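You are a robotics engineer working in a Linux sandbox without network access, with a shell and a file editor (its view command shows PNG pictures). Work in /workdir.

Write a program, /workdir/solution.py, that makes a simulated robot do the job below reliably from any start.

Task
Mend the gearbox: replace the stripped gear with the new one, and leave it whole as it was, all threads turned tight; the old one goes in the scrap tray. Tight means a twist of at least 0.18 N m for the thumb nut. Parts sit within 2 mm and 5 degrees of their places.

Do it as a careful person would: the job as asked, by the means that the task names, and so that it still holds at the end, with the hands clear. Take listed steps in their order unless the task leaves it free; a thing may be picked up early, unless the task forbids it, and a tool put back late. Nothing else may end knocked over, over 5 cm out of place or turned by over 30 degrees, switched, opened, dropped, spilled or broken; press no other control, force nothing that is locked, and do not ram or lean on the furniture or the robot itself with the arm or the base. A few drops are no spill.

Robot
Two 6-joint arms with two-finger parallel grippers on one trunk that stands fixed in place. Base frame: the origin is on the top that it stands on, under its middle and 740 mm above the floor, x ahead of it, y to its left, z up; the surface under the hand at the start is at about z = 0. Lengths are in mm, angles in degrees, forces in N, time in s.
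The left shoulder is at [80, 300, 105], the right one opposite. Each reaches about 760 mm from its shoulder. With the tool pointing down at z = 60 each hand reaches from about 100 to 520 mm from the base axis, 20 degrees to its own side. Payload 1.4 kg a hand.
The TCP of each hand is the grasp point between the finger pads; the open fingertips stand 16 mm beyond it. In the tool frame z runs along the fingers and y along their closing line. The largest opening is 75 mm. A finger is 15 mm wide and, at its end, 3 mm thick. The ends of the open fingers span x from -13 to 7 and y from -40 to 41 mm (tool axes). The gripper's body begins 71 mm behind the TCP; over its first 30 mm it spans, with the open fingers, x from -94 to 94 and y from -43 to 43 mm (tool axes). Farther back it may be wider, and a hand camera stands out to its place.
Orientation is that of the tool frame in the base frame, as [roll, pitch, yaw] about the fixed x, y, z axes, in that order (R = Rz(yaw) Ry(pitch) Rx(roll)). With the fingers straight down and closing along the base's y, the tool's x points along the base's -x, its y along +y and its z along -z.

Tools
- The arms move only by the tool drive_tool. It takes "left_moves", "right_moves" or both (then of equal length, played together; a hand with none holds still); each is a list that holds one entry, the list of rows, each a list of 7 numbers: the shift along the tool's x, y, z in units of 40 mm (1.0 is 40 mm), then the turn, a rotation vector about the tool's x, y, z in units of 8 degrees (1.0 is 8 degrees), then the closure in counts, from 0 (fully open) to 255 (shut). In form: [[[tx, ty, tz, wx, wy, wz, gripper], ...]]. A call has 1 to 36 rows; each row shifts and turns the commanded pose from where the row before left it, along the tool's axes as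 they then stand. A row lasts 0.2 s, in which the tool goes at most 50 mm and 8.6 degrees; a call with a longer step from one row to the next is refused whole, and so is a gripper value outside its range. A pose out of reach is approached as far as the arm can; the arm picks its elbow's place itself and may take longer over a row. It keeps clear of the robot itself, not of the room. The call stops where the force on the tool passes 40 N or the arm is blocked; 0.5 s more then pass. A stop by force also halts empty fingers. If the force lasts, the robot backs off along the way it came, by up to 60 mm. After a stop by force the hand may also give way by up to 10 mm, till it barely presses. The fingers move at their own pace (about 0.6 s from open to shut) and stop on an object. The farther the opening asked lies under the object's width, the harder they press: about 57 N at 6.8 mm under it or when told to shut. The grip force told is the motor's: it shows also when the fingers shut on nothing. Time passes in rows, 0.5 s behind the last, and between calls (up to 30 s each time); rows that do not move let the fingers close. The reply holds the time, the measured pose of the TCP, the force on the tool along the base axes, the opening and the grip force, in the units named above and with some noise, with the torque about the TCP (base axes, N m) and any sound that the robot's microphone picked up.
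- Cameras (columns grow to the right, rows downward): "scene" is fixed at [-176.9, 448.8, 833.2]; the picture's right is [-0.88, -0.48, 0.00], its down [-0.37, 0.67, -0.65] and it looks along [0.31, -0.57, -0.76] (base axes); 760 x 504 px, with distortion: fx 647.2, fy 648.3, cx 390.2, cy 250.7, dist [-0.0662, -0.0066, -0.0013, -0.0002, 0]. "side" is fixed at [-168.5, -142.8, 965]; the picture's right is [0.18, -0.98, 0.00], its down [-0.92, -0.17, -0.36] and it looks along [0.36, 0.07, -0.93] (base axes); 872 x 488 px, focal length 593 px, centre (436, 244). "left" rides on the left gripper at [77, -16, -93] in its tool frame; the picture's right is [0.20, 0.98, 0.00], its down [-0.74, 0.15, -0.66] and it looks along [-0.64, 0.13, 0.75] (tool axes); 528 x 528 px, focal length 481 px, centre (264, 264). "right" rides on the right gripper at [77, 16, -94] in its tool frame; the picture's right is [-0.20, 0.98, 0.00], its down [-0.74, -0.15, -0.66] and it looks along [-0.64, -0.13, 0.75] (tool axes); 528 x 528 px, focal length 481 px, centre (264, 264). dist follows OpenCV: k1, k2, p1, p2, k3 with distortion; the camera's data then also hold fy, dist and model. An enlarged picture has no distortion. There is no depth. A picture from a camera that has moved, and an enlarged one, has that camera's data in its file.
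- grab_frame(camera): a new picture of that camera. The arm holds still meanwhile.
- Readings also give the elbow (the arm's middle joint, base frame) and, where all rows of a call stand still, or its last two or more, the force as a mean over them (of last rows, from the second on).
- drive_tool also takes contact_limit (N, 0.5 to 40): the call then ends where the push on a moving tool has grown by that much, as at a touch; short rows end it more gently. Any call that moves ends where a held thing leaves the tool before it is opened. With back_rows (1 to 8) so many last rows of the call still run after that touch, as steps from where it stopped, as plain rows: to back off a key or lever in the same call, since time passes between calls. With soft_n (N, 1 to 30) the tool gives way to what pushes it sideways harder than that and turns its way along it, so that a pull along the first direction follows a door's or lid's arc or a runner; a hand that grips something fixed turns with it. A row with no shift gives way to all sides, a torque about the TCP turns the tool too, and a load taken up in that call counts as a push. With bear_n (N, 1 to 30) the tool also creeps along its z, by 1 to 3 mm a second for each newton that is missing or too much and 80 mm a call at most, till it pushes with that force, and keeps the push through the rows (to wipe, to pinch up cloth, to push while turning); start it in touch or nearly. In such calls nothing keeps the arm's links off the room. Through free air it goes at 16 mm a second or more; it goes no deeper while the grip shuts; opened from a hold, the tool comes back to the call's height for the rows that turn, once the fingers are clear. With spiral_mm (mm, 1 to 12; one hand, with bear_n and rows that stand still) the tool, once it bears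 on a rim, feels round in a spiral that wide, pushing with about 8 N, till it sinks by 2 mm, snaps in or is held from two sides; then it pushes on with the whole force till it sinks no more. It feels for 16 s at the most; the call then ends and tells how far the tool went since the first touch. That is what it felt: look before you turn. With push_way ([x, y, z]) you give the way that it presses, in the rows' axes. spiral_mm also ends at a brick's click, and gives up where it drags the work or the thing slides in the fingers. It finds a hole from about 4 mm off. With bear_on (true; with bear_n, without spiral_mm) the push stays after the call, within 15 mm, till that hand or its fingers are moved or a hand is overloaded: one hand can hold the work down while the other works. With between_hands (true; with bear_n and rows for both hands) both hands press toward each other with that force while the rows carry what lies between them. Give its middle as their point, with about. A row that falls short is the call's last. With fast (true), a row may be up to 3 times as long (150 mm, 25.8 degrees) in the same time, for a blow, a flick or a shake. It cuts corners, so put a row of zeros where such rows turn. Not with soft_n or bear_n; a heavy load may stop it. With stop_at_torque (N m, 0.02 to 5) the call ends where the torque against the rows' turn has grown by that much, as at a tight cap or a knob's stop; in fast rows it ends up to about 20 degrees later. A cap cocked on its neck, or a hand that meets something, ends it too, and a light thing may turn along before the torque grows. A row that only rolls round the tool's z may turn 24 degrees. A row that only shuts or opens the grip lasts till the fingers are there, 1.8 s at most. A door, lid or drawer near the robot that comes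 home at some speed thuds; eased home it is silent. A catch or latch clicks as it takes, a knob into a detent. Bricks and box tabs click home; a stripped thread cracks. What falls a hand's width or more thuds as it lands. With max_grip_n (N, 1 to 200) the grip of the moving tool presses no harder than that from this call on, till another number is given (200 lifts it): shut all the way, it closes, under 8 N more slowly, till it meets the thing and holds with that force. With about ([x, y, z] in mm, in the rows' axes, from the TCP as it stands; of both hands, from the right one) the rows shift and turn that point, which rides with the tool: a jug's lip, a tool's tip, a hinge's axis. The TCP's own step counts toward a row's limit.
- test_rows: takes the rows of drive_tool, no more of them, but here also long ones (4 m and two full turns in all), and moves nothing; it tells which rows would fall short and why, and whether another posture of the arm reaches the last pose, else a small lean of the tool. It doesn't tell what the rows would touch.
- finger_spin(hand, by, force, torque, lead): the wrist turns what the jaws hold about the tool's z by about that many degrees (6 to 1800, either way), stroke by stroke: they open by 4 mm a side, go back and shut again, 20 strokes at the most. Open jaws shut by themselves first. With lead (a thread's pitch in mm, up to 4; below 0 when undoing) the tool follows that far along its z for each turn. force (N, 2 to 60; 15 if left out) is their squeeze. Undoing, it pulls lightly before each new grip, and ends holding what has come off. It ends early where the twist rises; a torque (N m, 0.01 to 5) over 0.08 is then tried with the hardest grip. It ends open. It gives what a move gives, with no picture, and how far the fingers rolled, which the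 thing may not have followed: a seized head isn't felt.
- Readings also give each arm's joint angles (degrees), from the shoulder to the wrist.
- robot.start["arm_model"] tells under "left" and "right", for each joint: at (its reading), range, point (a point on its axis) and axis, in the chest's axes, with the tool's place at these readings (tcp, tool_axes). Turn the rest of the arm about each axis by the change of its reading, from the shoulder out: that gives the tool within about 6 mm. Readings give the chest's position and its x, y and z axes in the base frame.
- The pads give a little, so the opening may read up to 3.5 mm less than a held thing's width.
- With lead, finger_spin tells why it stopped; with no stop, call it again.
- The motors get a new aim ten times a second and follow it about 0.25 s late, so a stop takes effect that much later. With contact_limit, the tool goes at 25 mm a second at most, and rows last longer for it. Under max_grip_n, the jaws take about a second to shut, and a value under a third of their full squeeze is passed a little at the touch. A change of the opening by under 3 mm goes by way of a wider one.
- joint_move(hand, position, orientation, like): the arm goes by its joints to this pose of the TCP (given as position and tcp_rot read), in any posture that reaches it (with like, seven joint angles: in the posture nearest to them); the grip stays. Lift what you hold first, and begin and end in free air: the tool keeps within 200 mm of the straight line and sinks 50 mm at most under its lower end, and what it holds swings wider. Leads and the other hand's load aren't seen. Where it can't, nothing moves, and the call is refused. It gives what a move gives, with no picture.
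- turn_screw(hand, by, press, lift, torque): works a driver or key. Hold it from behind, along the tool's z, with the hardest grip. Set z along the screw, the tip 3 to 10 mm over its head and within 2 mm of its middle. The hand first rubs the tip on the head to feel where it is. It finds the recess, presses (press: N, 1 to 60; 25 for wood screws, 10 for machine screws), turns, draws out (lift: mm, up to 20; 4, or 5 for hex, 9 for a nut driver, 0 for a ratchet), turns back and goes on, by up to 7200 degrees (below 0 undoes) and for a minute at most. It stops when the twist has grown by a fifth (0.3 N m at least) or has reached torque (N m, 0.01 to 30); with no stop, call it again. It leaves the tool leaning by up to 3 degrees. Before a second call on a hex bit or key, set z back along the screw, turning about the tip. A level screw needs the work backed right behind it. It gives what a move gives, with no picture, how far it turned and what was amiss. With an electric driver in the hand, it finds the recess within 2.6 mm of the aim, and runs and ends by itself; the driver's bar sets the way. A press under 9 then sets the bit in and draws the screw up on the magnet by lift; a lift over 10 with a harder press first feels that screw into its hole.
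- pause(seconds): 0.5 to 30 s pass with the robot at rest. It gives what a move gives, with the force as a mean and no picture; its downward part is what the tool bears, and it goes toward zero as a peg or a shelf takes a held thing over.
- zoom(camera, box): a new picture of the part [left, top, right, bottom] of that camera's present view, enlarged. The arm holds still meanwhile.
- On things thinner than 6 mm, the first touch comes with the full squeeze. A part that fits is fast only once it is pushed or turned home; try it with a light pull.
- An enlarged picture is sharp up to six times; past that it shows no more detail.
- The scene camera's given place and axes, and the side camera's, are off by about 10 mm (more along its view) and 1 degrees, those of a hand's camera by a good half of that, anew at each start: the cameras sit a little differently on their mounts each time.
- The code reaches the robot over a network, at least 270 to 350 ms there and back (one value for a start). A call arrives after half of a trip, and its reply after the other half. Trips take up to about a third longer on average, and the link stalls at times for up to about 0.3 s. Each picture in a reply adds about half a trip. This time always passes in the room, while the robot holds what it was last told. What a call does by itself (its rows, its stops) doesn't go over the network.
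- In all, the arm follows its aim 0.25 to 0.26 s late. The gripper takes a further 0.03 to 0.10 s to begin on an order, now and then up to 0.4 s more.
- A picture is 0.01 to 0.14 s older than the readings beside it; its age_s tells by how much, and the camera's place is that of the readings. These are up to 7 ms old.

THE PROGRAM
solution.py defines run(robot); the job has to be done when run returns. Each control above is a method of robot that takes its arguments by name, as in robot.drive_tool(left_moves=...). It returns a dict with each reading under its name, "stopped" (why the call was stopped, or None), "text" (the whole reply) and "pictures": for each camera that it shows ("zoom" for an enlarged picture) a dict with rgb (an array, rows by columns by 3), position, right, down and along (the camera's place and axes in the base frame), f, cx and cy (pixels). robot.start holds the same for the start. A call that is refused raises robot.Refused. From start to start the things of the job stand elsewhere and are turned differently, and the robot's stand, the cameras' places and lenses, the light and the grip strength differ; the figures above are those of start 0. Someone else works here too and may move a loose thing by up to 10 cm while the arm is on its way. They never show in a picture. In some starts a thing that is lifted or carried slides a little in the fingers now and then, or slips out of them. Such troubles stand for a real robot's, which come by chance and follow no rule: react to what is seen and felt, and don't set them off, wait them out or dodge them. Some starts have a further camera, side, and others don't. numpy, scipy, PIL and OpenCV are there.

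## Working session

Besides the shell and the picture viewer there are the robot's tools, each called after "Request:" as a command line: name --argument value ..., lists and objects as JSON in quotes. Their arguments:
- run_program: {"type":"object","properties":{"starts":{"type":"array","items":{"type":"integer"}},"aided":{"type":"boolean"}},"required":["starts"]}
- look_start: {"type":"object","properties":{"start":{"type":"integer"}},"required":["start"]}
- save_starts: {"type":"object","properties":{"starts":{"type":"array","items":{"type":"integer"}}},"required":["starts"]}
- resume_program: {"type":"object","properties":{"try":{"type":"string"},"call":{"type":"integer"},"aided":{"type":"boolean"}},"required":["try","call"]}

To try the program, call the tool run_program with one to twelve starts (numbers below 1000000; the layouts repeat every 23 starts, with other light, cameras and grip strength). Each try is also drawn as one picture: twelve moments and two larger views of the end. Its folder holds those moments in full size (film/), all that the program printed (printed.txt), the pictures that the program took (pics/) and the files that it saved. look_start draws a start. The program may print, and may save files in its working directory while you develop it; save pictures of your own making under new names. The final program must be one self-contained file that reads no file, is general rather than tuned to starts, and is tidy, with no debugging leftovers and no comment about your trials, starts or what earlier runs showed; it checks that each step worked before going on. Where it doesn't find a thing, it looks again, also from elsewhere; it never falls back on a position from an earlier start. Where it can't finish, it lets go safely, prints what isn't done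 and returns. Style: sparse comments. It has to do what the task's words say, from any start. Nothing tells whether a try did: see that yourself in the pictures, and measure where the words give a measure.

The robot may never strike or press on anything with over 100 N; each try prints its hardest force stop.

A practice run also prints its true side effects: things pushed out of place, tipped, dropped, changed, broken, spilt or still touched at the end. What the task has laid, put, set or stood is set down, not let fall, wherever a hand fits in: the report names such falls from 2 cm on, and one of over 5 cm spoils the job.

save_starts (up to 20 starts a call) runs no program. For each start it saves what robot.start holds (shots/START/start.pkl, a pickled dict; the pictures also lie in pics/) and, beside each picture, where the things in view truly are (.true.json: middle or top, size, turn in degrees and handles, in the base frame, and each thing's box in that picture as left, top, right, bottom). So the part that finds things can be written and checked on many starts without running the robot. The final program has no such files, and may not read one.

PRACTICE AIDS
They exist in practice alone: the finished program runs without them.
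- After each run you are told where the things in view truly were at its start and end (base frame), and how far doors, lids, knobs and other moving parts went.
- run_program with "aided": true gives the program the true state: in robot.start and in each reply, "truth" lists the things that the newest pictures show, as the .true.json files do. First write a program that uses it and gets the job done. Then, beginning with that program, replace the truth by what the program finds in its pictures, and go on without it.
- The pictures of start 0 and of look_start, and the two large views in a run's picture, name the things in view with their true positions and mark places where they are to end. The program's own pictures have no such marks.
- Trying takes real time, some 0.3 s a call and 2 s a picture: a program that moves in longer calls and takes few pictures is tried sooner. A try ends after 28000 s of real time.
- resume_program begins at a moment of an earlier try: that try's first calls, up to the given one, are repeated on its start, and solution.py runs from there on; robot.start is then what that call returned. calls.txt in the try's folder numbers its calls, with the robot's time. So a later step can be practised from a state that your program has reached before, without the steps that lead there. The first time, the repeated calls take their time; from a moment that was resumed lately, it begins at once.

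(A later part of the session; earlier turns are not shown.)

View /workdir/v/a.png

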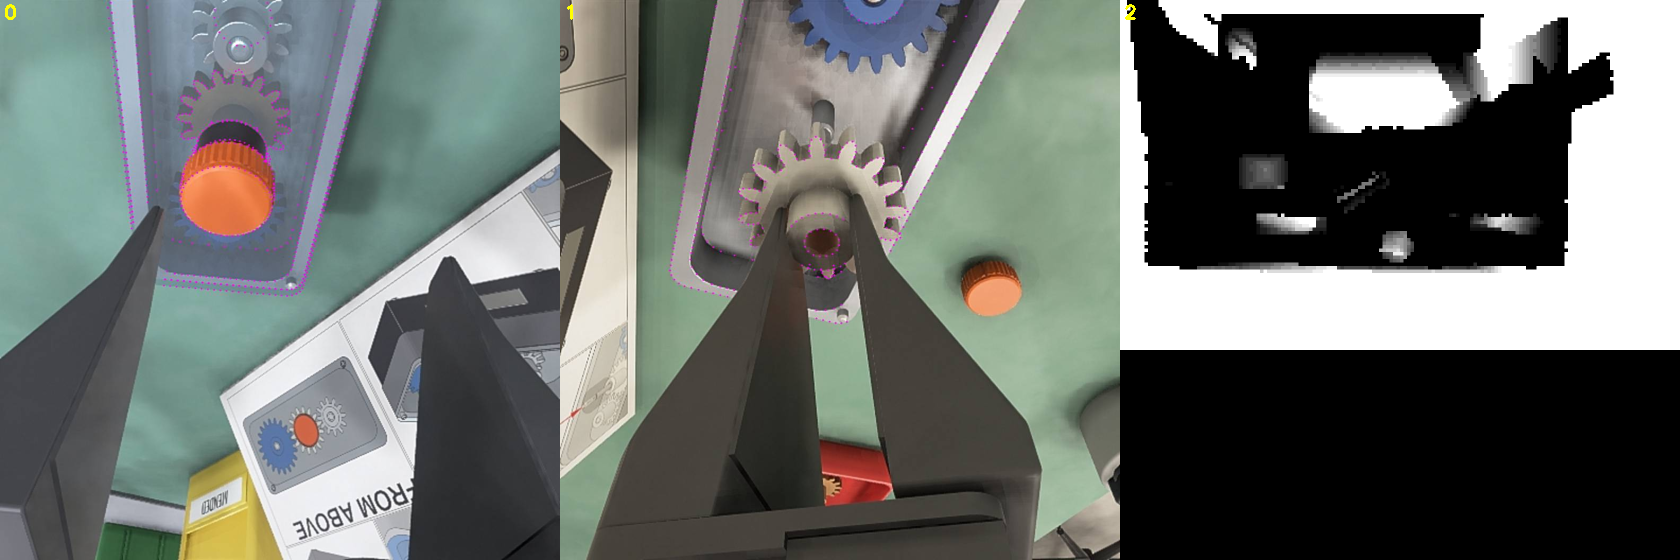

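```bash
cd /workdir && wc -l src/*.py && cat src/a_geom.py src/b_shapes.py src/c_vision.py
```

```text
   87 src/a_geom.py
  165 src/b_shapes.py
  223 src/c_vision.py
   44 src/d_chain.py
  173 src/e_arm.py
  135 src/f_room.py
  199 src/g_sight.py
  294 src/h_job.py
 1320 total
"""Mend the gearbox: swap the stripped gear for the new one and close the box again.

Lengths are in mm, angles in degrees, poses are 4 x 4 matrices in the base frame.
Every part's frame has its origin in the middle of its underside, with z up.
"""
from functools import cached_property
from itertools import product

import cv2
import numpy as np
from numpy.linalg import inv, norm
from scipy.optimize import least_squares
from scipy.spatial.transform import Rotation


class Trouble(Exception):
    """A step did not work."""


class OutOfReach(Trouble):
    """The arm finds no way to a place."""


class Moved(Trouble):
    """A thing is no longer where it was."""


class Slipped(Trouble):
    """The part is no longer in the fingers."""


# ---------------------------------------------------------------- poses

def frame(axes=np.eye(3), at=(0, 0, 0)):
    pose = np.eye(4)
    pose[:3, :3], pose[:3, 3] = axes, at
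    return pose


def shift(x=0.0, y=0.0, z=0.0):
    return frame(at=(x, y, z))


def turn(x=0.0, y=0.0, z=0.0):
    return frame(cv2.Rodrigues(np.radians([float(x), y, z]))[0])


def twist(pose):
    """The shift and the rotation vector of a pose."""
    return np.r_[pose[:3, 3], Rotation.from_matrix(pose[:3, :3]).as_rotvec(degrees=True)]


def untwist(six):
    return shift(*six[:3]) @ turn(*six[3:])


def put(pose, points):
    return np.asarray(points, float) @ pose[:3, :3].T + pose[:3, 3]


def blend(a, b, share):
    return a @ untwist(share * twist(inv(a) @ b))


def wrap(angle, period=360.0):
    return (angle + period / 2) % period - period / 2


def bearing(vector):
    return np.degrees(np.arctan2(vector[1], vector[0]))


def yaw_of(pose):
    return bearing((pose[0, 0] + pose[1, 1], pose[1, 0] - pose[0, 1]))


def tilt_of(pose):
    return np.degrees(np.arccos(np.clip(pose[2, 2], -1, 1)))


def flat(x, y, yaw=0.0, z=0.0):
    return shift(x, y, z) @ turn(z=yaw)


DOWN = turn(y=180)


# ---------------------------------------------------------------- shapes
# A shape gives samples of its edges (point and tangent) and tells which points are inside it.

def polyline(corners, spacing):
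    corners = np.array(corners, float)
    samples = []
    for a, b in zip(corners, corners[1:]):
        count = max(1, round(norm(b - a) / spacing))
        points = a + (np.arange(count)[:, None] + 0.5) / count * (b - a)
        samples.append(np.c_[points, np.tile((b - a) / norm(b - a), (count, 1))])
    return np.vstack(samples)


def circle(radius, z, count, x=0.0, y=0.0):
    angle = (np.arange(count) + 0.5) * 2 * np.pi / count
    c, s = np.cos(angle), np.sin(angle)
    return np.c_[x + radius * c, y + radius * s, 0 * c + z, -s, c, 0 * c]


def flanks(eye, radius, low, high, spacing=1.5):
    """The two outlines of an upright cylinder."""
    half = np.arccos(min(1.0, radius / (norm(eye[:2]) + 1e-9)))
    angles = np.arctan2(eye[1], eye[0]) + np.array([half, -half])
    return np.vstack([polyline([(x, y, low), (x, y, high)], spacing)
                      for x, y in radius * np.c_[np.cos(angles), np.sin(angles)]])


def rounded(a, b, radius, z, spacing=3.0):
    corners = circle(radius, z, 20)
    corners[:, :2] += np.sign(corners[:, :2]) * (a - radius, b - radius)
    long = [polyline([(radius - a, y, z), (a - radius, y, z)], spacing) for y in (b, -b)]
    short = [polyline([(x, radius - b, z), (x, b - radius, z)], spacing) for x in (a, -a)]
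    return np.vstack([corners, *long, *short])


def in_cylinder(p, radius, low, high, x=0.0):
    return ((p[..., 0] - x) ** 2 + p[..., 1] ** 2 < radius ** 2) & (p[..., 2] > low) & (p[..., 2] < high)


def in_block(p, a, b, low, high):
    return (abs(p[..., 0]) < a) & (abs(p[..., 1]) < b) & (p[..., 2] > low) & (p[..., 2] < high)


def carried(pose, edges):
    return np.c_[put(pose, edges[:, :3]), edges[:, 3:] @ pose[:3, :3].T]


class Shape:
    middle = 0.0    # height of the point that a fit turns about
    faint = 5.0     # the slope of brightness that counts as half an edge
    detail = 1.0    # step of the coarse search
    period = 360.0  # turn after which it looks the same; 0 for a round thing
    rough = 1.0     # how inexact a fit is, compared with the box's
    blocks = ()     # half length, half width and height of the room that it takes


class Group(Shape):
    """Shapes that are fixed to the first one."""

    def __init__(self, first, *others):
        self.members = [(first, np.eye(4)), *others]
        self.middle, self.faint, self.detail = first.middle, first.faint, first.detail

    def edges(self, eye):
        return np.vstack([carried(pose, shape.edges(put(inv(pose), eye))) for shape, pose in self.members])

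    def inside(self, p):
        return np.any([shape.inside(put(inv(pose), p)) for shape, pose in self.members], axis=0)


class Fingers(Shape):
    def __init__(self, opening):
        self.opening = opening

    def inside(self, p):
        x, out, z = p[..., 0], abs(p[..., 1]) - self.opening / 2, p[..., 2]
        thick = np.maximum(6.0 - 0.18 * z, 3.2 - 0.42 * z)
        return (z < 16.8) & (x < 7) & (x > 0.9 * z - 20.5) & (out > -1.2) & (out < thick)


class FingerOutline(Fingers):
    detail = 0.8

    def edges(self, eye):
        one = np.vstack([polyline([(6.26, 19, -40), (6.21, 7.39, -12)], 1.9),
                         polyline([(5.99, 6.11, -5), (6.08, 2.68, 14)], 1.0),
                         polyline([(6.15, 2.2, 15.62), (6.15, 1.2, 15.62)], 0.33),
                         polyline([(2.5, -0.27, 15.95), (-4.5, -0.27, 15.95)], 0.7),
                         polyline([(-6.71, -0.69, 14), (-46.5, 1.57, -30)], 1.65)])
        one[:, 1] += self.opening / 2
        return np.vstack([one, one * (1, -1, 1, 1, -1, 1)])

    def inside(self, p):
        return np.zeros(p.shape[:-1], bool)


class Gear(Shape):
    middle, faint, detail, rough = 10.0, 4.0, 0.7, 4.0
    blocks, grip_height, grip_width = [(21, 21, 20)], 26.0, 18.0

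    def __init__(self, teeth):
        self.period, self.radius = 360 / teeth, 1.25 * teeth + 2.5
        tip = self.radius
        side = polyline([(tip - 5.55, 1.75, 8), (tip - 2.95, 2, 8), (tip, 0.78, 8)], 1.45)
        tooth = np.vstack([side, side * (1, -1, 1, 1, -1, 1), (tip, 0, 8, 0, 1, 0)])
        self.outline = np.vstack([*(carried(turn(z=k * self.period), tooth) for k in range(teeth)),
                                  circle(tip - 5.55, 8, teeth), circle(8.95, 20, 32), circle(4.35, 20, 16)])

    def edges(self, eye):
        return np.vstack([self.outline, flanks(eye, 8.95, 9, 19)])

    def inside(self, p):
        return in_cylinder(p, self.radius - 1.5, 0, 7.8) | in_cylinder(p, 8.7, 0, 19.6)


class Nut(Shape):
    middle, period, rough = 14.0, 0.0, 10.0
    blocks, grip_height, grip_width = [(15, 15, 18)], 20.0, 32.0

    def edges(self, eye):
        return np.vstack([circle(15.15, 17.8, 48), circle(15.7, 5.8, 48), flanks(eye, 15.83, 7, 16)])

    def inside(self, p):
        return in_cylinder(p, 15.3, 5.9, 17.3)


class Cover(Shape):
    middle, faint, period, rough = 10.0, 2.0, 180.0, 2.0
    blocks, grip_height, grip_width = [(82, 40, 4), (12, 12, 16)], 21.5, 26.0

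    def edges(self, eye):
        return np.vstack([rounded(82, 40, 8, 4), rounded(82, 40, 8, 0), circle(13, 16, 48),
                          circle(13, 4, 48), circle(3.6, 16, 16), flanks(eye, 13, 5, 15)])

    def inside(self, p):
        return in_cylinder(p, 12.8, 4.1, 15.7)


class Box(Shape):
    middle, detail = 68.0, 1.5
    blocks, stud = [(82, 40, 74), (3, 3, 91)], 91.0
    neighbours = ((12, -35.5), (20, 45.5))  # teeth and x of the gears that stay

    def edges(self, eye):
        return np.vstack([rounded(82, 40, 8.1, 68), rounded(77.26, 33.19, 12.5, 68),
                          rounded(77.26, 33.19, 12.5, 46.2, 8), flanks(eye, 2.9, 70, 89),
                          *(circle(8.95, 65.9, 24, x) for _, x in self.neighbours)])

    def inside(self, p):
        walls = in_block(p, 79, 39, 0, 67.7) & ~in_block(p, 78, 33.8, 45, 70)
        hubs = [in_cylinder(p, 8.6, 0, 65.5, x) | in_cylinder(p, 1.25 * n, 0, 53.5, x) for n, x in self.neighbours]
        return walls | hubs[0] | hubs[1]


class Tray(Shape):
    middle, faint, detail, period, rough = 30.0, 4.0, 2.0, 180.0, 8.0
    blocks, floor = [(65, 50, 30)], 4.0

    def edges(self, eye):
        return np.vstack([rounded(65, 50, 10.3, 30), rounded(62.7, 47.6, 7.6, 30)])

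    def inside(self, p):
        return in_block(p, 63, 48, 0, 28) & ~in_block(p, 60, 45, 3, 30)


# ---------------------------------------------------------------- pictures

MAT = (-0.225, -0.125, 0.0)


class View:
    """A picture, its camera's pose, and the known things that may block the sight."""

    def __init__(self, picture, pose=None, blockers=()):
        self.rgb = np.ascontiguousarray(picture["rgb"], np.uint8)
        self.f = float(picture["f"])
        self.centre = np.array([picture["cx"], picture["cy"]]) - 0.5
        self.size = np.array(self.rgb.shape[1::-1])
        if picture.get("dist") is not None:
            lens = np.array([[self.f, 0, self.centre[0]], [0, self.f, self.centre[1]], [0, 0, 1]])
            real = lens.copy()
            real[1, 1] = picture.get("fy", self.f)
            self.rgb = cv2.undistort(self.rgb, real, np.array(picture["dist"], float), None, lens)
        self.pose = camera_pose(picture) if pose is None else pose
        self.blockers = list(blockers)

    def project(self, points):
        local = put(inv(self.pose), points)
        return self.centre + self.f * local[..., :2] / np.maximum(local[..., 2:], 1.0)

    def scale(self, point):
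        """Pixels per mm at a point."""
        return self.f / max(put(inv(self.pose), point)[2], 1.0)

    def on_plane(self, pixel, height):
        ray = self.pose[:3, :3] @ np.r_[(pixel - self.centre) / self.f, 1]
        return self.pose[:3, 3] + ray * (height - self.pose[2, 3]) / min(ray[2], -1e-3)

    def frames(self, pixels, border=0):
        return ((pixels >= border) & (pixels <= self.size - 1 - border)).all(-1)

    def sees(self, points, blockers=()):
        seen = self.frames(self.project(points), 2)
        rays = self.pose[:3, 3] - points
        rays /= norm(rays, axis=1, keepdims=True)
        steps = np.r_[0.4, 1:30:1.2, 30:130:2.5]
        marched = points[:, None] + rays[:, None] * steps[:, None]
        for shape, pose in [*self.blockers, *blockers]:
            seen &= ~shape.inside(put(inv(pose), marched)).any(1)
        return seen

    def sample(self, image, pixels, how=cv2.INTER_LINEAR):
        grid = np.asarray(pixels, np.float32)
        if grid.ndim == 2:
            return self.sample(image, grid[:, None], how)[:, 0]
        return cv2.remap(image, grid, None, how)

    @cached_property
    def tones(self):
        """Redness, blueness and lightness, as logarithms, with the green mat as the yardstick."""
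        r, g, b = np.log(cv2.GaussianBlur(self.rgb.astype(np.float32), (0, 0), 1.0) + 4).transpose(2, 0, 1)
        tones = np.dstack([r - g, b - g, g])
        few = tones[::4, ::4].reshape(-1, 3)
        mat = few[(few[:, 0] < -0.08) & (few[:, 1] < -0.02) & (norm(few[:, :2] - MAT[:2], axis=1) < 0.17)]
        if len(mat) < 0.03 * len(few):
            return (tones - (0, 0, np.median(few[:, 2]))).transpose(2, 0, 1)
        return (tones - np.median(mat, axis=0) + MAT).transpose(2, 0, 1)

    @cached_property
    def colours(self):
        red, blue, light = self.tones
        mat = np.hypot(red - MAT[0], 1.3 * (blue - MAT[1])) < 0.085
        grey = (abs(red) < 0.13) & (abs(blue) < 0.17)
        return {"mat": mat & (light > -1.1),
                "amber": (red > 0.18) & (blue < -0.42 * red) & (blue > -3 * red) & (red - blue > 0.5),
                "red": (red > 0.45) & (blue > -0.35 * red),
                "blue": (blue > 0.2) & (blue - red > 0.42),
                "white": grey & (light > 0.05),
                "black": (red > -0.15) & (red < 0.3) & (blue > -0.1) & (light < -0.25)}

    def patches(self, colour, area, height):
        """Where patches of a colour and of about that area lie, if at that height, and their share of it."""
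        mask = cv2.morphologyEx(self.colours[colour].astype(np.uint8), cv2.MORPH_OPEN, np.ones((3, 3), np.uint8))
        _, _, stats, middles = cv2.connectedComponentsWithStats(mask)
        for size, pixel in zip(stats[1:, cv2.CC_STAT_AREA], middles[1:]):
            point = self.on_plane(pixel, height)
            share = size / self.scale(point) ** 2 / area
            if 0.15 < share < 2.2:
                yield point, share

    def share_around(self, colour, point, radii):
        pixels = self.project(np.vstack([circle(r, point[2], 36, *point[:2])[:, :3] for r in radii]))
        return self.sample(self.colours[colour].astype(np.float32), pixels).mean()

    @cached_property
    def slopes(self):
        smooth = cv2.GaussianBlur(self.rgb.astype(np.float32), (0, 0), 0.7)
        return [cv2.Scharr(smooth, cv2.CV_32F, *way, scale=1 / 32) for way in ((1, 0), (0, 1))]

    @cached_property
    def grain(self):
        return float(np.percentile(norm(self.slopes[0][::3, ::3], axis=2), 45))

    def strength(self, across, along, faint):
        """0 to 1: how surely there is an edge, from the squared slopes across and along it."""
        floor = faint ** 2 + (2.5 * self.grain) ** 2
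        return across / (across + floor) * (across / (across + along + 1e-6)) ** 4

    def edge_maps(self, step, faint):
        """Coarse, widened maps of the edges that run in each of eight directions."""
        gx, gy = self.slopes
        xx, xy, yy = (gx * gx).sum(2), (gx * gy).sum(2), (gy * gy).sum(2)
        maps = []
        for angle in np.arange(8) * np.pi / 8:
            c, s = float(np.cos(angle)), float(np.sin(angle))
            across = c * c * xx + 2 * c * s * xy + s * s * yy
            edge = cv2.blur(self.strength(across, xx + yy - across, faint), (3, 3))
            edge = cv2.dilate(edge, np.ones((step | 1,) * 2, np.uint8))[::step, ::step]
            maps.append(cv2.GaussianBlur(edge, (0, 0), 0.7) - 0.6 * cv2.blur(edge, (11, 11)))
        return np.array(maps)


def camera_pose(picture):
    u, _, v = np.linalg.svd(np.array([picture[k] for k in ("right", "down", "along")], float).T)
    return frame(u @ v, picture["position"])


def visible_edges(view, shape, pose):
    edges = shape.edges(put(inv(pose), view.pose[:3, 3]))
    return edges[view.sees(put(pose, edges[:, :3]), [(shape, pose)])]


def drawn(view, edges, pose):
    """Where edge samples fall in the picture, and their normals there."""
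    pixels = view.project(put(pose, edges[:, :3]))
    along = view.project(put(pose, edges[:, :3] + 0.1 * edges[:, 3:])) - pixels
    along /= norm(along, axis=1, keepdims=True) + 1e-9
    return pixels, along[:, ::-1] * (-1, 1)


def edge_peaks(view, pixels, normals, reach, faint):
    """Offsets along the normals, and how surely an edge lies at each."""
    offsets = np.arange(-reach - 0.5, reach + 0.6, 0.25 if reach < 6 else 0.5)
    grid = pixels[:, None] + normals[:, None] * offsets[:, None]
    gx, gy = (view.sample(g, grid, cv2.INTER_CUBIC) for g in view.slopes)
    nx, ny = normals[:, None, :1], normals[:, None, 1:]
    across, along = ((gx * nx + gy * ny) ** 2).sum(2), ((gx * ny - gy * nx) ** 2).sum(2)
    peak = (across[:, 1:-1] > across[:, 2:]) & (across[:, 1:-1] >= across[:, :-2])
    nearby = cv2.dilate(across.astype(np.float32), np.ones((1, 25 if reach < 6 else 13), np.uint8))
    sure = view.strength(across, along, faint) * np.minimum(1, 6 * across / (nearby + 1e-6))
    return offsets[1:-1], peak * sure[:, 1:-1]


def snap(view, shape, pose, prior, slack, reaches=(6, 4, 3, 3)):
    """Pull a shape's outline onto the picture's edges.

    Slack is how far the pose may stray from the prior, along and about its own axes.
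    Gives the pose and the share of the outline that lies on edges.
    """
    pivot = shift(z=shape.middle)
    pose, prior = pose @ pivot, prior @ pivot
    stiff = np.diag(1 / np.square(slack, dtype=float))
    for reach in reaches:
        edges = visible_edges(view, shape, pose @ inv(pivot)) - [0, 0, shape.middle, 0, 0, 0]
        if len(edges) < 25:
            return pose @ inv(pivot), 0.0
        pixels, normals = drawn(view, edges, pose)
        offsets, sure = edge_peaks(view, pixels, normals, reach, shape.faint)
        nudged = [view.project(put(pose @ untwist(e), edges[:, :3])) for e in 0.01 * np.eye(6)]
        jacobian = ((np.array(nudged) - pixels) * normals).sum(2).T / 0.01
        strayed, move = twist(inv(prior) @ pose), np.zeros(6)
        for blur in np.geomspace(0.4 * reach, max(0.7, 0.18 * reach), 6):
            weight = sure * np.exp(-0.5 * ((offsets - (jacobian @ move)[:, None]) / blur) ** 2)
            weight /= weight.sum(1, keepdims=True) + 0.15
            trust = 0.5 / blur ** 2
            move = np.linalg.solve(trust * (jacobian.T * weight.sum(1)) @ jacobian + stiff,
                                   trust * jacobian.T @ (weight @ offsets) - stiff @ strayed)
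        pose = pose @ untwist(move)
    return pose @ inv(pivot), 1.15 * weight.sum() / (len(edges) + 10)


def search(view, shape, guesses, span, keep=3):
    """Slide each guessed pose across the picture by up to span mm; gives the best few."""
    scale = view.scale(put(guesses[0], (0, 0, shape.middle)))
    step = int(np.clip(round(shape.detail * scale), 1, 6))
    reach = int(min(span * scale, 320) / step) + 1
    maps = np.pad(view.edge_maps(step, shape.faint), ((0, 0), (reach, reach + 1), (reach, reach + 1)))
    found = []
    for guess in guesses:
        edges = visible_edges(view, shape, guess)
        pixels, normals = drawn(view, edges, guess)
        ways = np.round(bearing(normals.T) / 22.5).astype(int) % 8
        votes = np.zeros((2 * reach + 1,) * 2, np.float32)
        for way, (u, v) in zip(ways, np.round(pixels / step).astype(int)):
            votes += maps[way, v:v + 2 * reach + 1, u:u + 2 * reach + 1]
        slide = (np.array(np.unravel_index(votes.argmax(), votes.shape))[::-1] - reach) * step
        middle = put(guess, (0, 0, shape.middle))
        moved = view.on_plane(view.project(middle) + slide, middle[2]) - middle
        found.append((votes.max() / (len(edges) + 40), shift(*moved) @ guess))
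    return [pose for _, pose in sorted(found, key=lambda f: -f[0])[:keep]]


def locate(view, shape, guesses, span, slack, keep=3):
    fits = [snap(view, shape, pose, pose, slack, (12, 8, 5, 3, 3))
            for pose in search(view, shape, guesses, span, keep)]
    return max(fits, key=lambda fit: fit[1])


def refit(view, shape, pose, span=12.0, slack=(9, 9, 9, 3, 3, 9)):
    """The best fit near a pose, which keeps its yaw as far as the shape's symmetry allows."""
    yaws = np.arange(-3, 3) * shape.period / 6 if 0 < shape.period < 90 else (-3, 0, 3) if shape.period else (0,)
    fit = snap(view, shape, pose, pose, slack, (8, 5, 3, 3))
    if fit[1] < 0.85:
        guesses = [pose @ flat(0, 0, yaw, z) for yaw in yaws for z in (-10, -5, 0, 5, 10)]
        fit = max(fit, locate(view, shape, guesses, span, slack), key=lambda f: f[1])
    if 0.3 < fit[1] < 0.7:
        middle = shift(z=shape.middle)
        guesses = [fit[0] @ middle @ untwist((0, 0, z, x, y, 0)) @ inv(middle)
                   for x, y, z in product((-4, 0, 4), (-4, 0, 4), (-6, 0, 6))]
        fit = max(fit, locate(view, shape, guesses, span, slack), key=lambda f: f[1])
    return unturned(shape, fit[0], pose), fit[1]


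def unturned(shape, pose, like):
    turned = yaw_of(inv(like) @ pose)
    return pose @ turn(z=(wrap(turned, shape.period) if shape.period else 0) - turned)
```

```bash
cd /workdir && cat src/d_chain.py src/e_arm.py
```

```text
# ---------------------------------------------------------------- the arm's geometry

class Chain:
    """Kinematics of one arm, with its six moving joints."""

    UPPER, FORE, CRANK, WRIST = 264.0, np.hypot(60, 245), np.degrees(np.arctan2(60, 245)), 74.0
    SHOULDER, TOOL = shift(20, 0, 105), shift(44, 0, 166.2)

    def __init__(self, model, side):
        self.side = side
        self.foot = np.array(model["point"][0][:2], float)
        self.limits = np.delete(np.array(model["range"], float), 2, axis=0)

    def frames(self, q):
        """Elbow, wrist and tool."""
        shoulder = flat(*self.foot, self.side * q[0]) @ self.SHOULDER
        elbow = shoulder @ turn(y=q[1]) @ shift(z=self.UPPER)
        wrist = elbow @ turn(y=q[2] - self.CRANK) @ shift(z=self.FORE)
        hand = wrist @ turn(y=q[3] + self.CRANK) @ shift(z=self.WRIST) @ turn(x=self.side * (q[4] - 90))
        return elbow, wrist, hand @ turn(z=self.side * q[5]) @ self.TOOL

    def pose(self, q):
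        return self.frames(q)[2]

    def joints(self, pose):
        """The joint angles for a pose, whatever their limits; beyond reach, the stretched arm."""
        hand = (pose @ inv(self.TOOL))[:3, 3]
        swing = bearing(hand[:2] - self.foot)
        axes = turn(z=-swing) @ pose
        pitch = np.arctan2(axes[0, 2], axes[2, 2]) % (2 * np.pi)
        out = norm(hand[:2] - self.foot) - self.SHOULDER[0, 3] - self.WRIST * np.sin(pitch)
        up = hand[2] - self.SHOULDER[2, 3] - self.WRIST * np.cos(pitch)
        cosine = (out ** 2 + up ** 2 - self.UPPER ** 2 - self.FORE ** 2) / (2 * self.UPPER * self.FORE)
        bend = np.arccos(np.clip(cosine, -1, 1))
        lean = np.arctan2(out, up) - np.arctan2(self.FORE * np.sin(bend), self.UPPER + self.FORE * np.cos(bend))
        angles = np.degrees([lean, bend, pitch - lean - bend]) + (0, self.CRANK, -self.CRANK)
        sideways = -np.degrees(np.arcsin(np.clip(axes[1, 2], -1, 1)))
        return np.r_[self.side * swing, angles, 90 + self.side * sideways, self.side * bearing(axes[1, 1::-1])]

    def room(self, q):
        """How far the joint nearest to its limit is from it."""
        return min((q - self.limits[:, 0]).min(), (self.limits[:, 1] - q).min(), q[2] - 2 * self.CRANK)


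# ---------------------------------------------------------------- one arm

WIDEST = 75.0


class Arm:
    """An arm's readings, what it has learnt about their errors, and its plain moves."""

    def __init__(self, robot, hand):
        self.robot, self.hand = robot, hand
        self.chain = Chain(robot.start["arm_model"][hand], 1 if hand == "right" else -1)
        self.read(robot.start)
        self.aim, self.lag, self.opening = self.q, np.zeros(6), WIDEST
        self.given_mount = inv(self.chain.pose(self.q)) @ camera_pose(robot.start["pictures"][hand])
        self.mount, self.mount_score = self.given_mount, 0.0
        # Offsets of the joints and of the tool, then x, y and yaw of the thing being watched.
        self.errors = np.zeros(12)
        self.doubt = np.diag(np.square([1.2, 1, 1, 3, 3, 3, 1, 1, 3, 0, 0, 0]))
        self.watched = self.held = self.grip = None

    def read(self, reply):
        def value(name):
            return np.array(reply[f"{self.hand}_{name}"], float)
        axes = Rotation.from_euler("xyz", value("tcp_rot"), degrees=True).as_matrix()
        self.q = self.chain.joints(frame(axes, value("position")))
        self.force, self.torque = value("force"), value("torque")
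        self.width, self.squeeze = float(value("gripper_width")), float(value("finger_force"))

    def pose_at(self, q, errors=None):
        errors = self.errors if errors is None else errors
        return self.chain.pose(q + errors[:6]) @ shift(*errors[6:9])

    @property
    def pose(self):
        return self.pose_at(self.q)

    def joints(self, pose):
        return self.chain.joints(pose @ shift(*-self.errors[6:9])) - self.errors[:6]

    def eased(self, pose):
        """The pose, leant outward as far as the wrist needs."""
        out = turn(z=bearing(pose[:2, 3] - self.chain.foot))
        for lean in range(0, 45, 3):
            leant = frame((out @ turn(y=-lean) @ out.T @ pose)[:3, :3], pose[:3, 3])
            if self.joints(leant)[3] < self.chain.limits[3, 1] - 6:
                break
        return leant

    # ---- seeing

    def view(self, zoom_on=None):
        """A picture of the hand's camera, or an enlarged one around a point."""
        if zoom_on is None:
            picture = self.robot.grab_frame(camera=self.hand)["pictures"][self.hand]
            self.q = self.chain.joints(camera_pose(picture) @ inv(self.given_mount))
            if self.mount_score < 0.8 and self.width > WIDEST - 0.5:
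                self.find_mount(picture)
        else:
            picture = self.robot.zoom(camera=self.hand, box=zoom_on)["pictures"]["zoom"]
        in_camera = inv(self.chain.pose(self.q) @ self.given_mount) @ camera_pose(picture)
        return View(picture, self.pose @ self.mount @ in_camera, [(Fingers(self.width), self.pose)])

    def find_mount(self, picture):
        """The open fingers in the picture tell how the camera truly sits."""
        view = View(picture, DOWN @ self.given_mount)
        guesses = [DOWN @ shift(x, 0, z) for x in (0, -7, 7, -14, 14) for z in range(-18, 19, 3)]
        pose, score = locate(view, FingerOutline(WIDEST), guesses, 22, (5, 5, 5, 0.6, 0.6, 0.6), 6)
        if score > max(self.mount_score, 0.6):
            self.mount, self.mount_score = inv(pose) @ view.pose, score

    def learn(self, thing, pose, height):
        """Kalman step: a thing that stands level at a known height shows how far the readings are off."""
        in_tool, middle = inv(self.pose) @ pose, shift(z=thing.shape.middle)

        def misfit(errors):
            seen = self.pose_at(self.q, errors) @ in_tool @ middle
            return np.r_[seen[:2, 3] - errors[9:11], wrap(yaw_of(seen) - errors[11]),
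                         seen[2, 3] - height - middle[2, 3], np.degrees(seen[:2, 2])]

        if self.watched is not thing or abs(misfit(self.errors)[:3] / (12, 12, 4)).max() > 1:
            self.errors[9:] += misfit(self.errors)[:3]
            self.doubt[9:], self.doubt[:, 9:], self.doubt[9:, 9:] = 0, 0, 1e4 * np.eye(3)
        self.doubt[:6, :6] += 0.06 ** 2 * np.eye(6)
        miss = misfit(self.errors)
        slope = np.array([misfit(self.errors + e) - miss for e in 0.01 * np.eye(12)]).T / 0.01
        noise = np.diag(np.square(thing.shape.rough * np.array([0.5, 0.5, 0.2, 0.7, 0.2, 0.2])))
        gain = self.doubt @ slope.T @ inv(slope @ self.doubt @ slope.T + noise)
        self.errors -= gain @ miss
        self.doubt -= gain @ slope @ self.doubt
        self.watched = thing
        return self.pose @ in_tool

    # ---- moving

    def spaced(self, path, pace=40.0, spin=8.0, most=None):
        """Joint angles for rows of even length along a path in joint space."""
        fine = [path[0]]
        for a, b in zip(path, path[1:]):
            fine += list(np.linspace(a, b, int(abs(b - a).max() / 6) + 2)[1:])
        poses = [self.chain.pose(q) for q in fine]
        steps = np.array([twist(inv(a) @ b) for a, b in zip(poses, poses[1:])])
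        clock = np.r_[0, np.cumsum(np.maximum(norm(steps[:, :3], axis=1) / pace, norm(steps[:, 3:], axis=1) / spin))]
        ticks = np.linspace(0, clock[-1], min(int(clock[-1]) + 1, most or 1000) + 1)[1:]
        return list(np.array([np.interp(ticks, clock, joint) for joint in np.transpose(fine)]).T)

    def moves(self, aims, openings=None):
        poses = [self.chain.pose(q) for q in (self.aim, *aims)]
        rows = [[*(twist(inv(a) @ b) / (40, 40, 40, 8, 8, 8)).round(5).tolist(), round(255 * (1 - opening / WIDEST))]
                for a, b, opening in zip(poses, poses[1:], openings or [self.opening] * len(aims))]
        return {f"{self.hand}_moves": [rows]}

    def drive(self, aims, openings=None, **options):
        """One call. Tells whether it ran to its end."""
        reply = self.robot.drive_tool(**self.moves(aims, openings), **options)
        self.read(reply)
        whole = not reply["stopped"] and "out of reach" not in reply["text"]
        self.aim = aims[-1] if whole and "bear_n" not in options else self.q + self.lag
        if openings:
            self.opening = openings[-1] if whole else min(openings, key=lambda o: abs(o - self.width))
        if self.held and not self.holds(self.held):
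            part, self.held = self.held, None
            raise Slipped(f"the {part.name} slipped out of the fingers")
        if not whole and not options.keys() & {"contact_limit", "stop_at_torque", "spiral_mm"}:
            raise Trouble(f"the {self.hand} arm was stopped: {reply['stopped'] or 'out of reach'}")
        return whole

    def follow(self, path, pace=40.0, spin=8.0, **options):
        aims = self.spaced([self.aim, *(q + self.lag for q in path)], pace, spin)
        return all(self.drive(aims[k:k + 36], **options) for k in range(0, len(aims), 36))

    def objection(self, path):
        """What the robot has against a path, if anything."""
        aims = self.spaced([self.aim, *(q + self.lag for q in path)], 20.0, most=36)
        text = self.robot.test_rows(**self.moves(aims))["text"]
        return text if "fall short" in text else ""

    def line(self, goal, start=None):
        start = self.pose if start is None else start
        count = int(abs(twist(inv(start) @ goal)).max() / 15) + 1
        return [self.joints(blend(start, goal, k / count)) for k in range(1, count + 1)]

    def settle(self, goal, within=0.6, tries=4):
        """Go straight to a pose in free air, and make up for what the joints trail."""
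        for attempt in range(tries):
            self.follow(self.line(goal), pace=15.0, spin=6.0)
            off = twist(inv(goal) @ self.pose)
            if norm(off[:3]) > (7 if attempt else 16):
                raise Trouble(f"the {self.hand} hand does not get to its place")
            self.lag = np.clip(self.aim - self.q, -4, 4)
            if max(norm(off[:2]), abs(off[2]) / 1.5, norm(off[3:])) < within:
                return

    def feel(self, goal, limit=4.0, pace=3.0):
        """Go straight toward a pose till something is touched. Tells whether the way was free."""
        return self.follow(self.line(goal), pace=pace, spin=2.0, contact_limit=limit)

    def open(self, opening):
        self.held = None
        if abs(opening - self.opening) > 1:
            self.drive([self.aim], [opening])

    def holds(self, part):
        return self.squeeze > 6 and -5 < self.width - part.shape.grip_width < 4

    def shut(self, part):
        """Close only a little under the part's width, so that nothing thinner can be caught."""
        self.watched = None
        self.drive([self.aim] * 2, [part.shape.grip_width - 8.5] * 2)
        if not self.holds(part):
            raise Trouble(f"the fingers did not get hold of the {part.name}")
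        self.held, self.grip = part, inv(self.pose) @ part.pose
```

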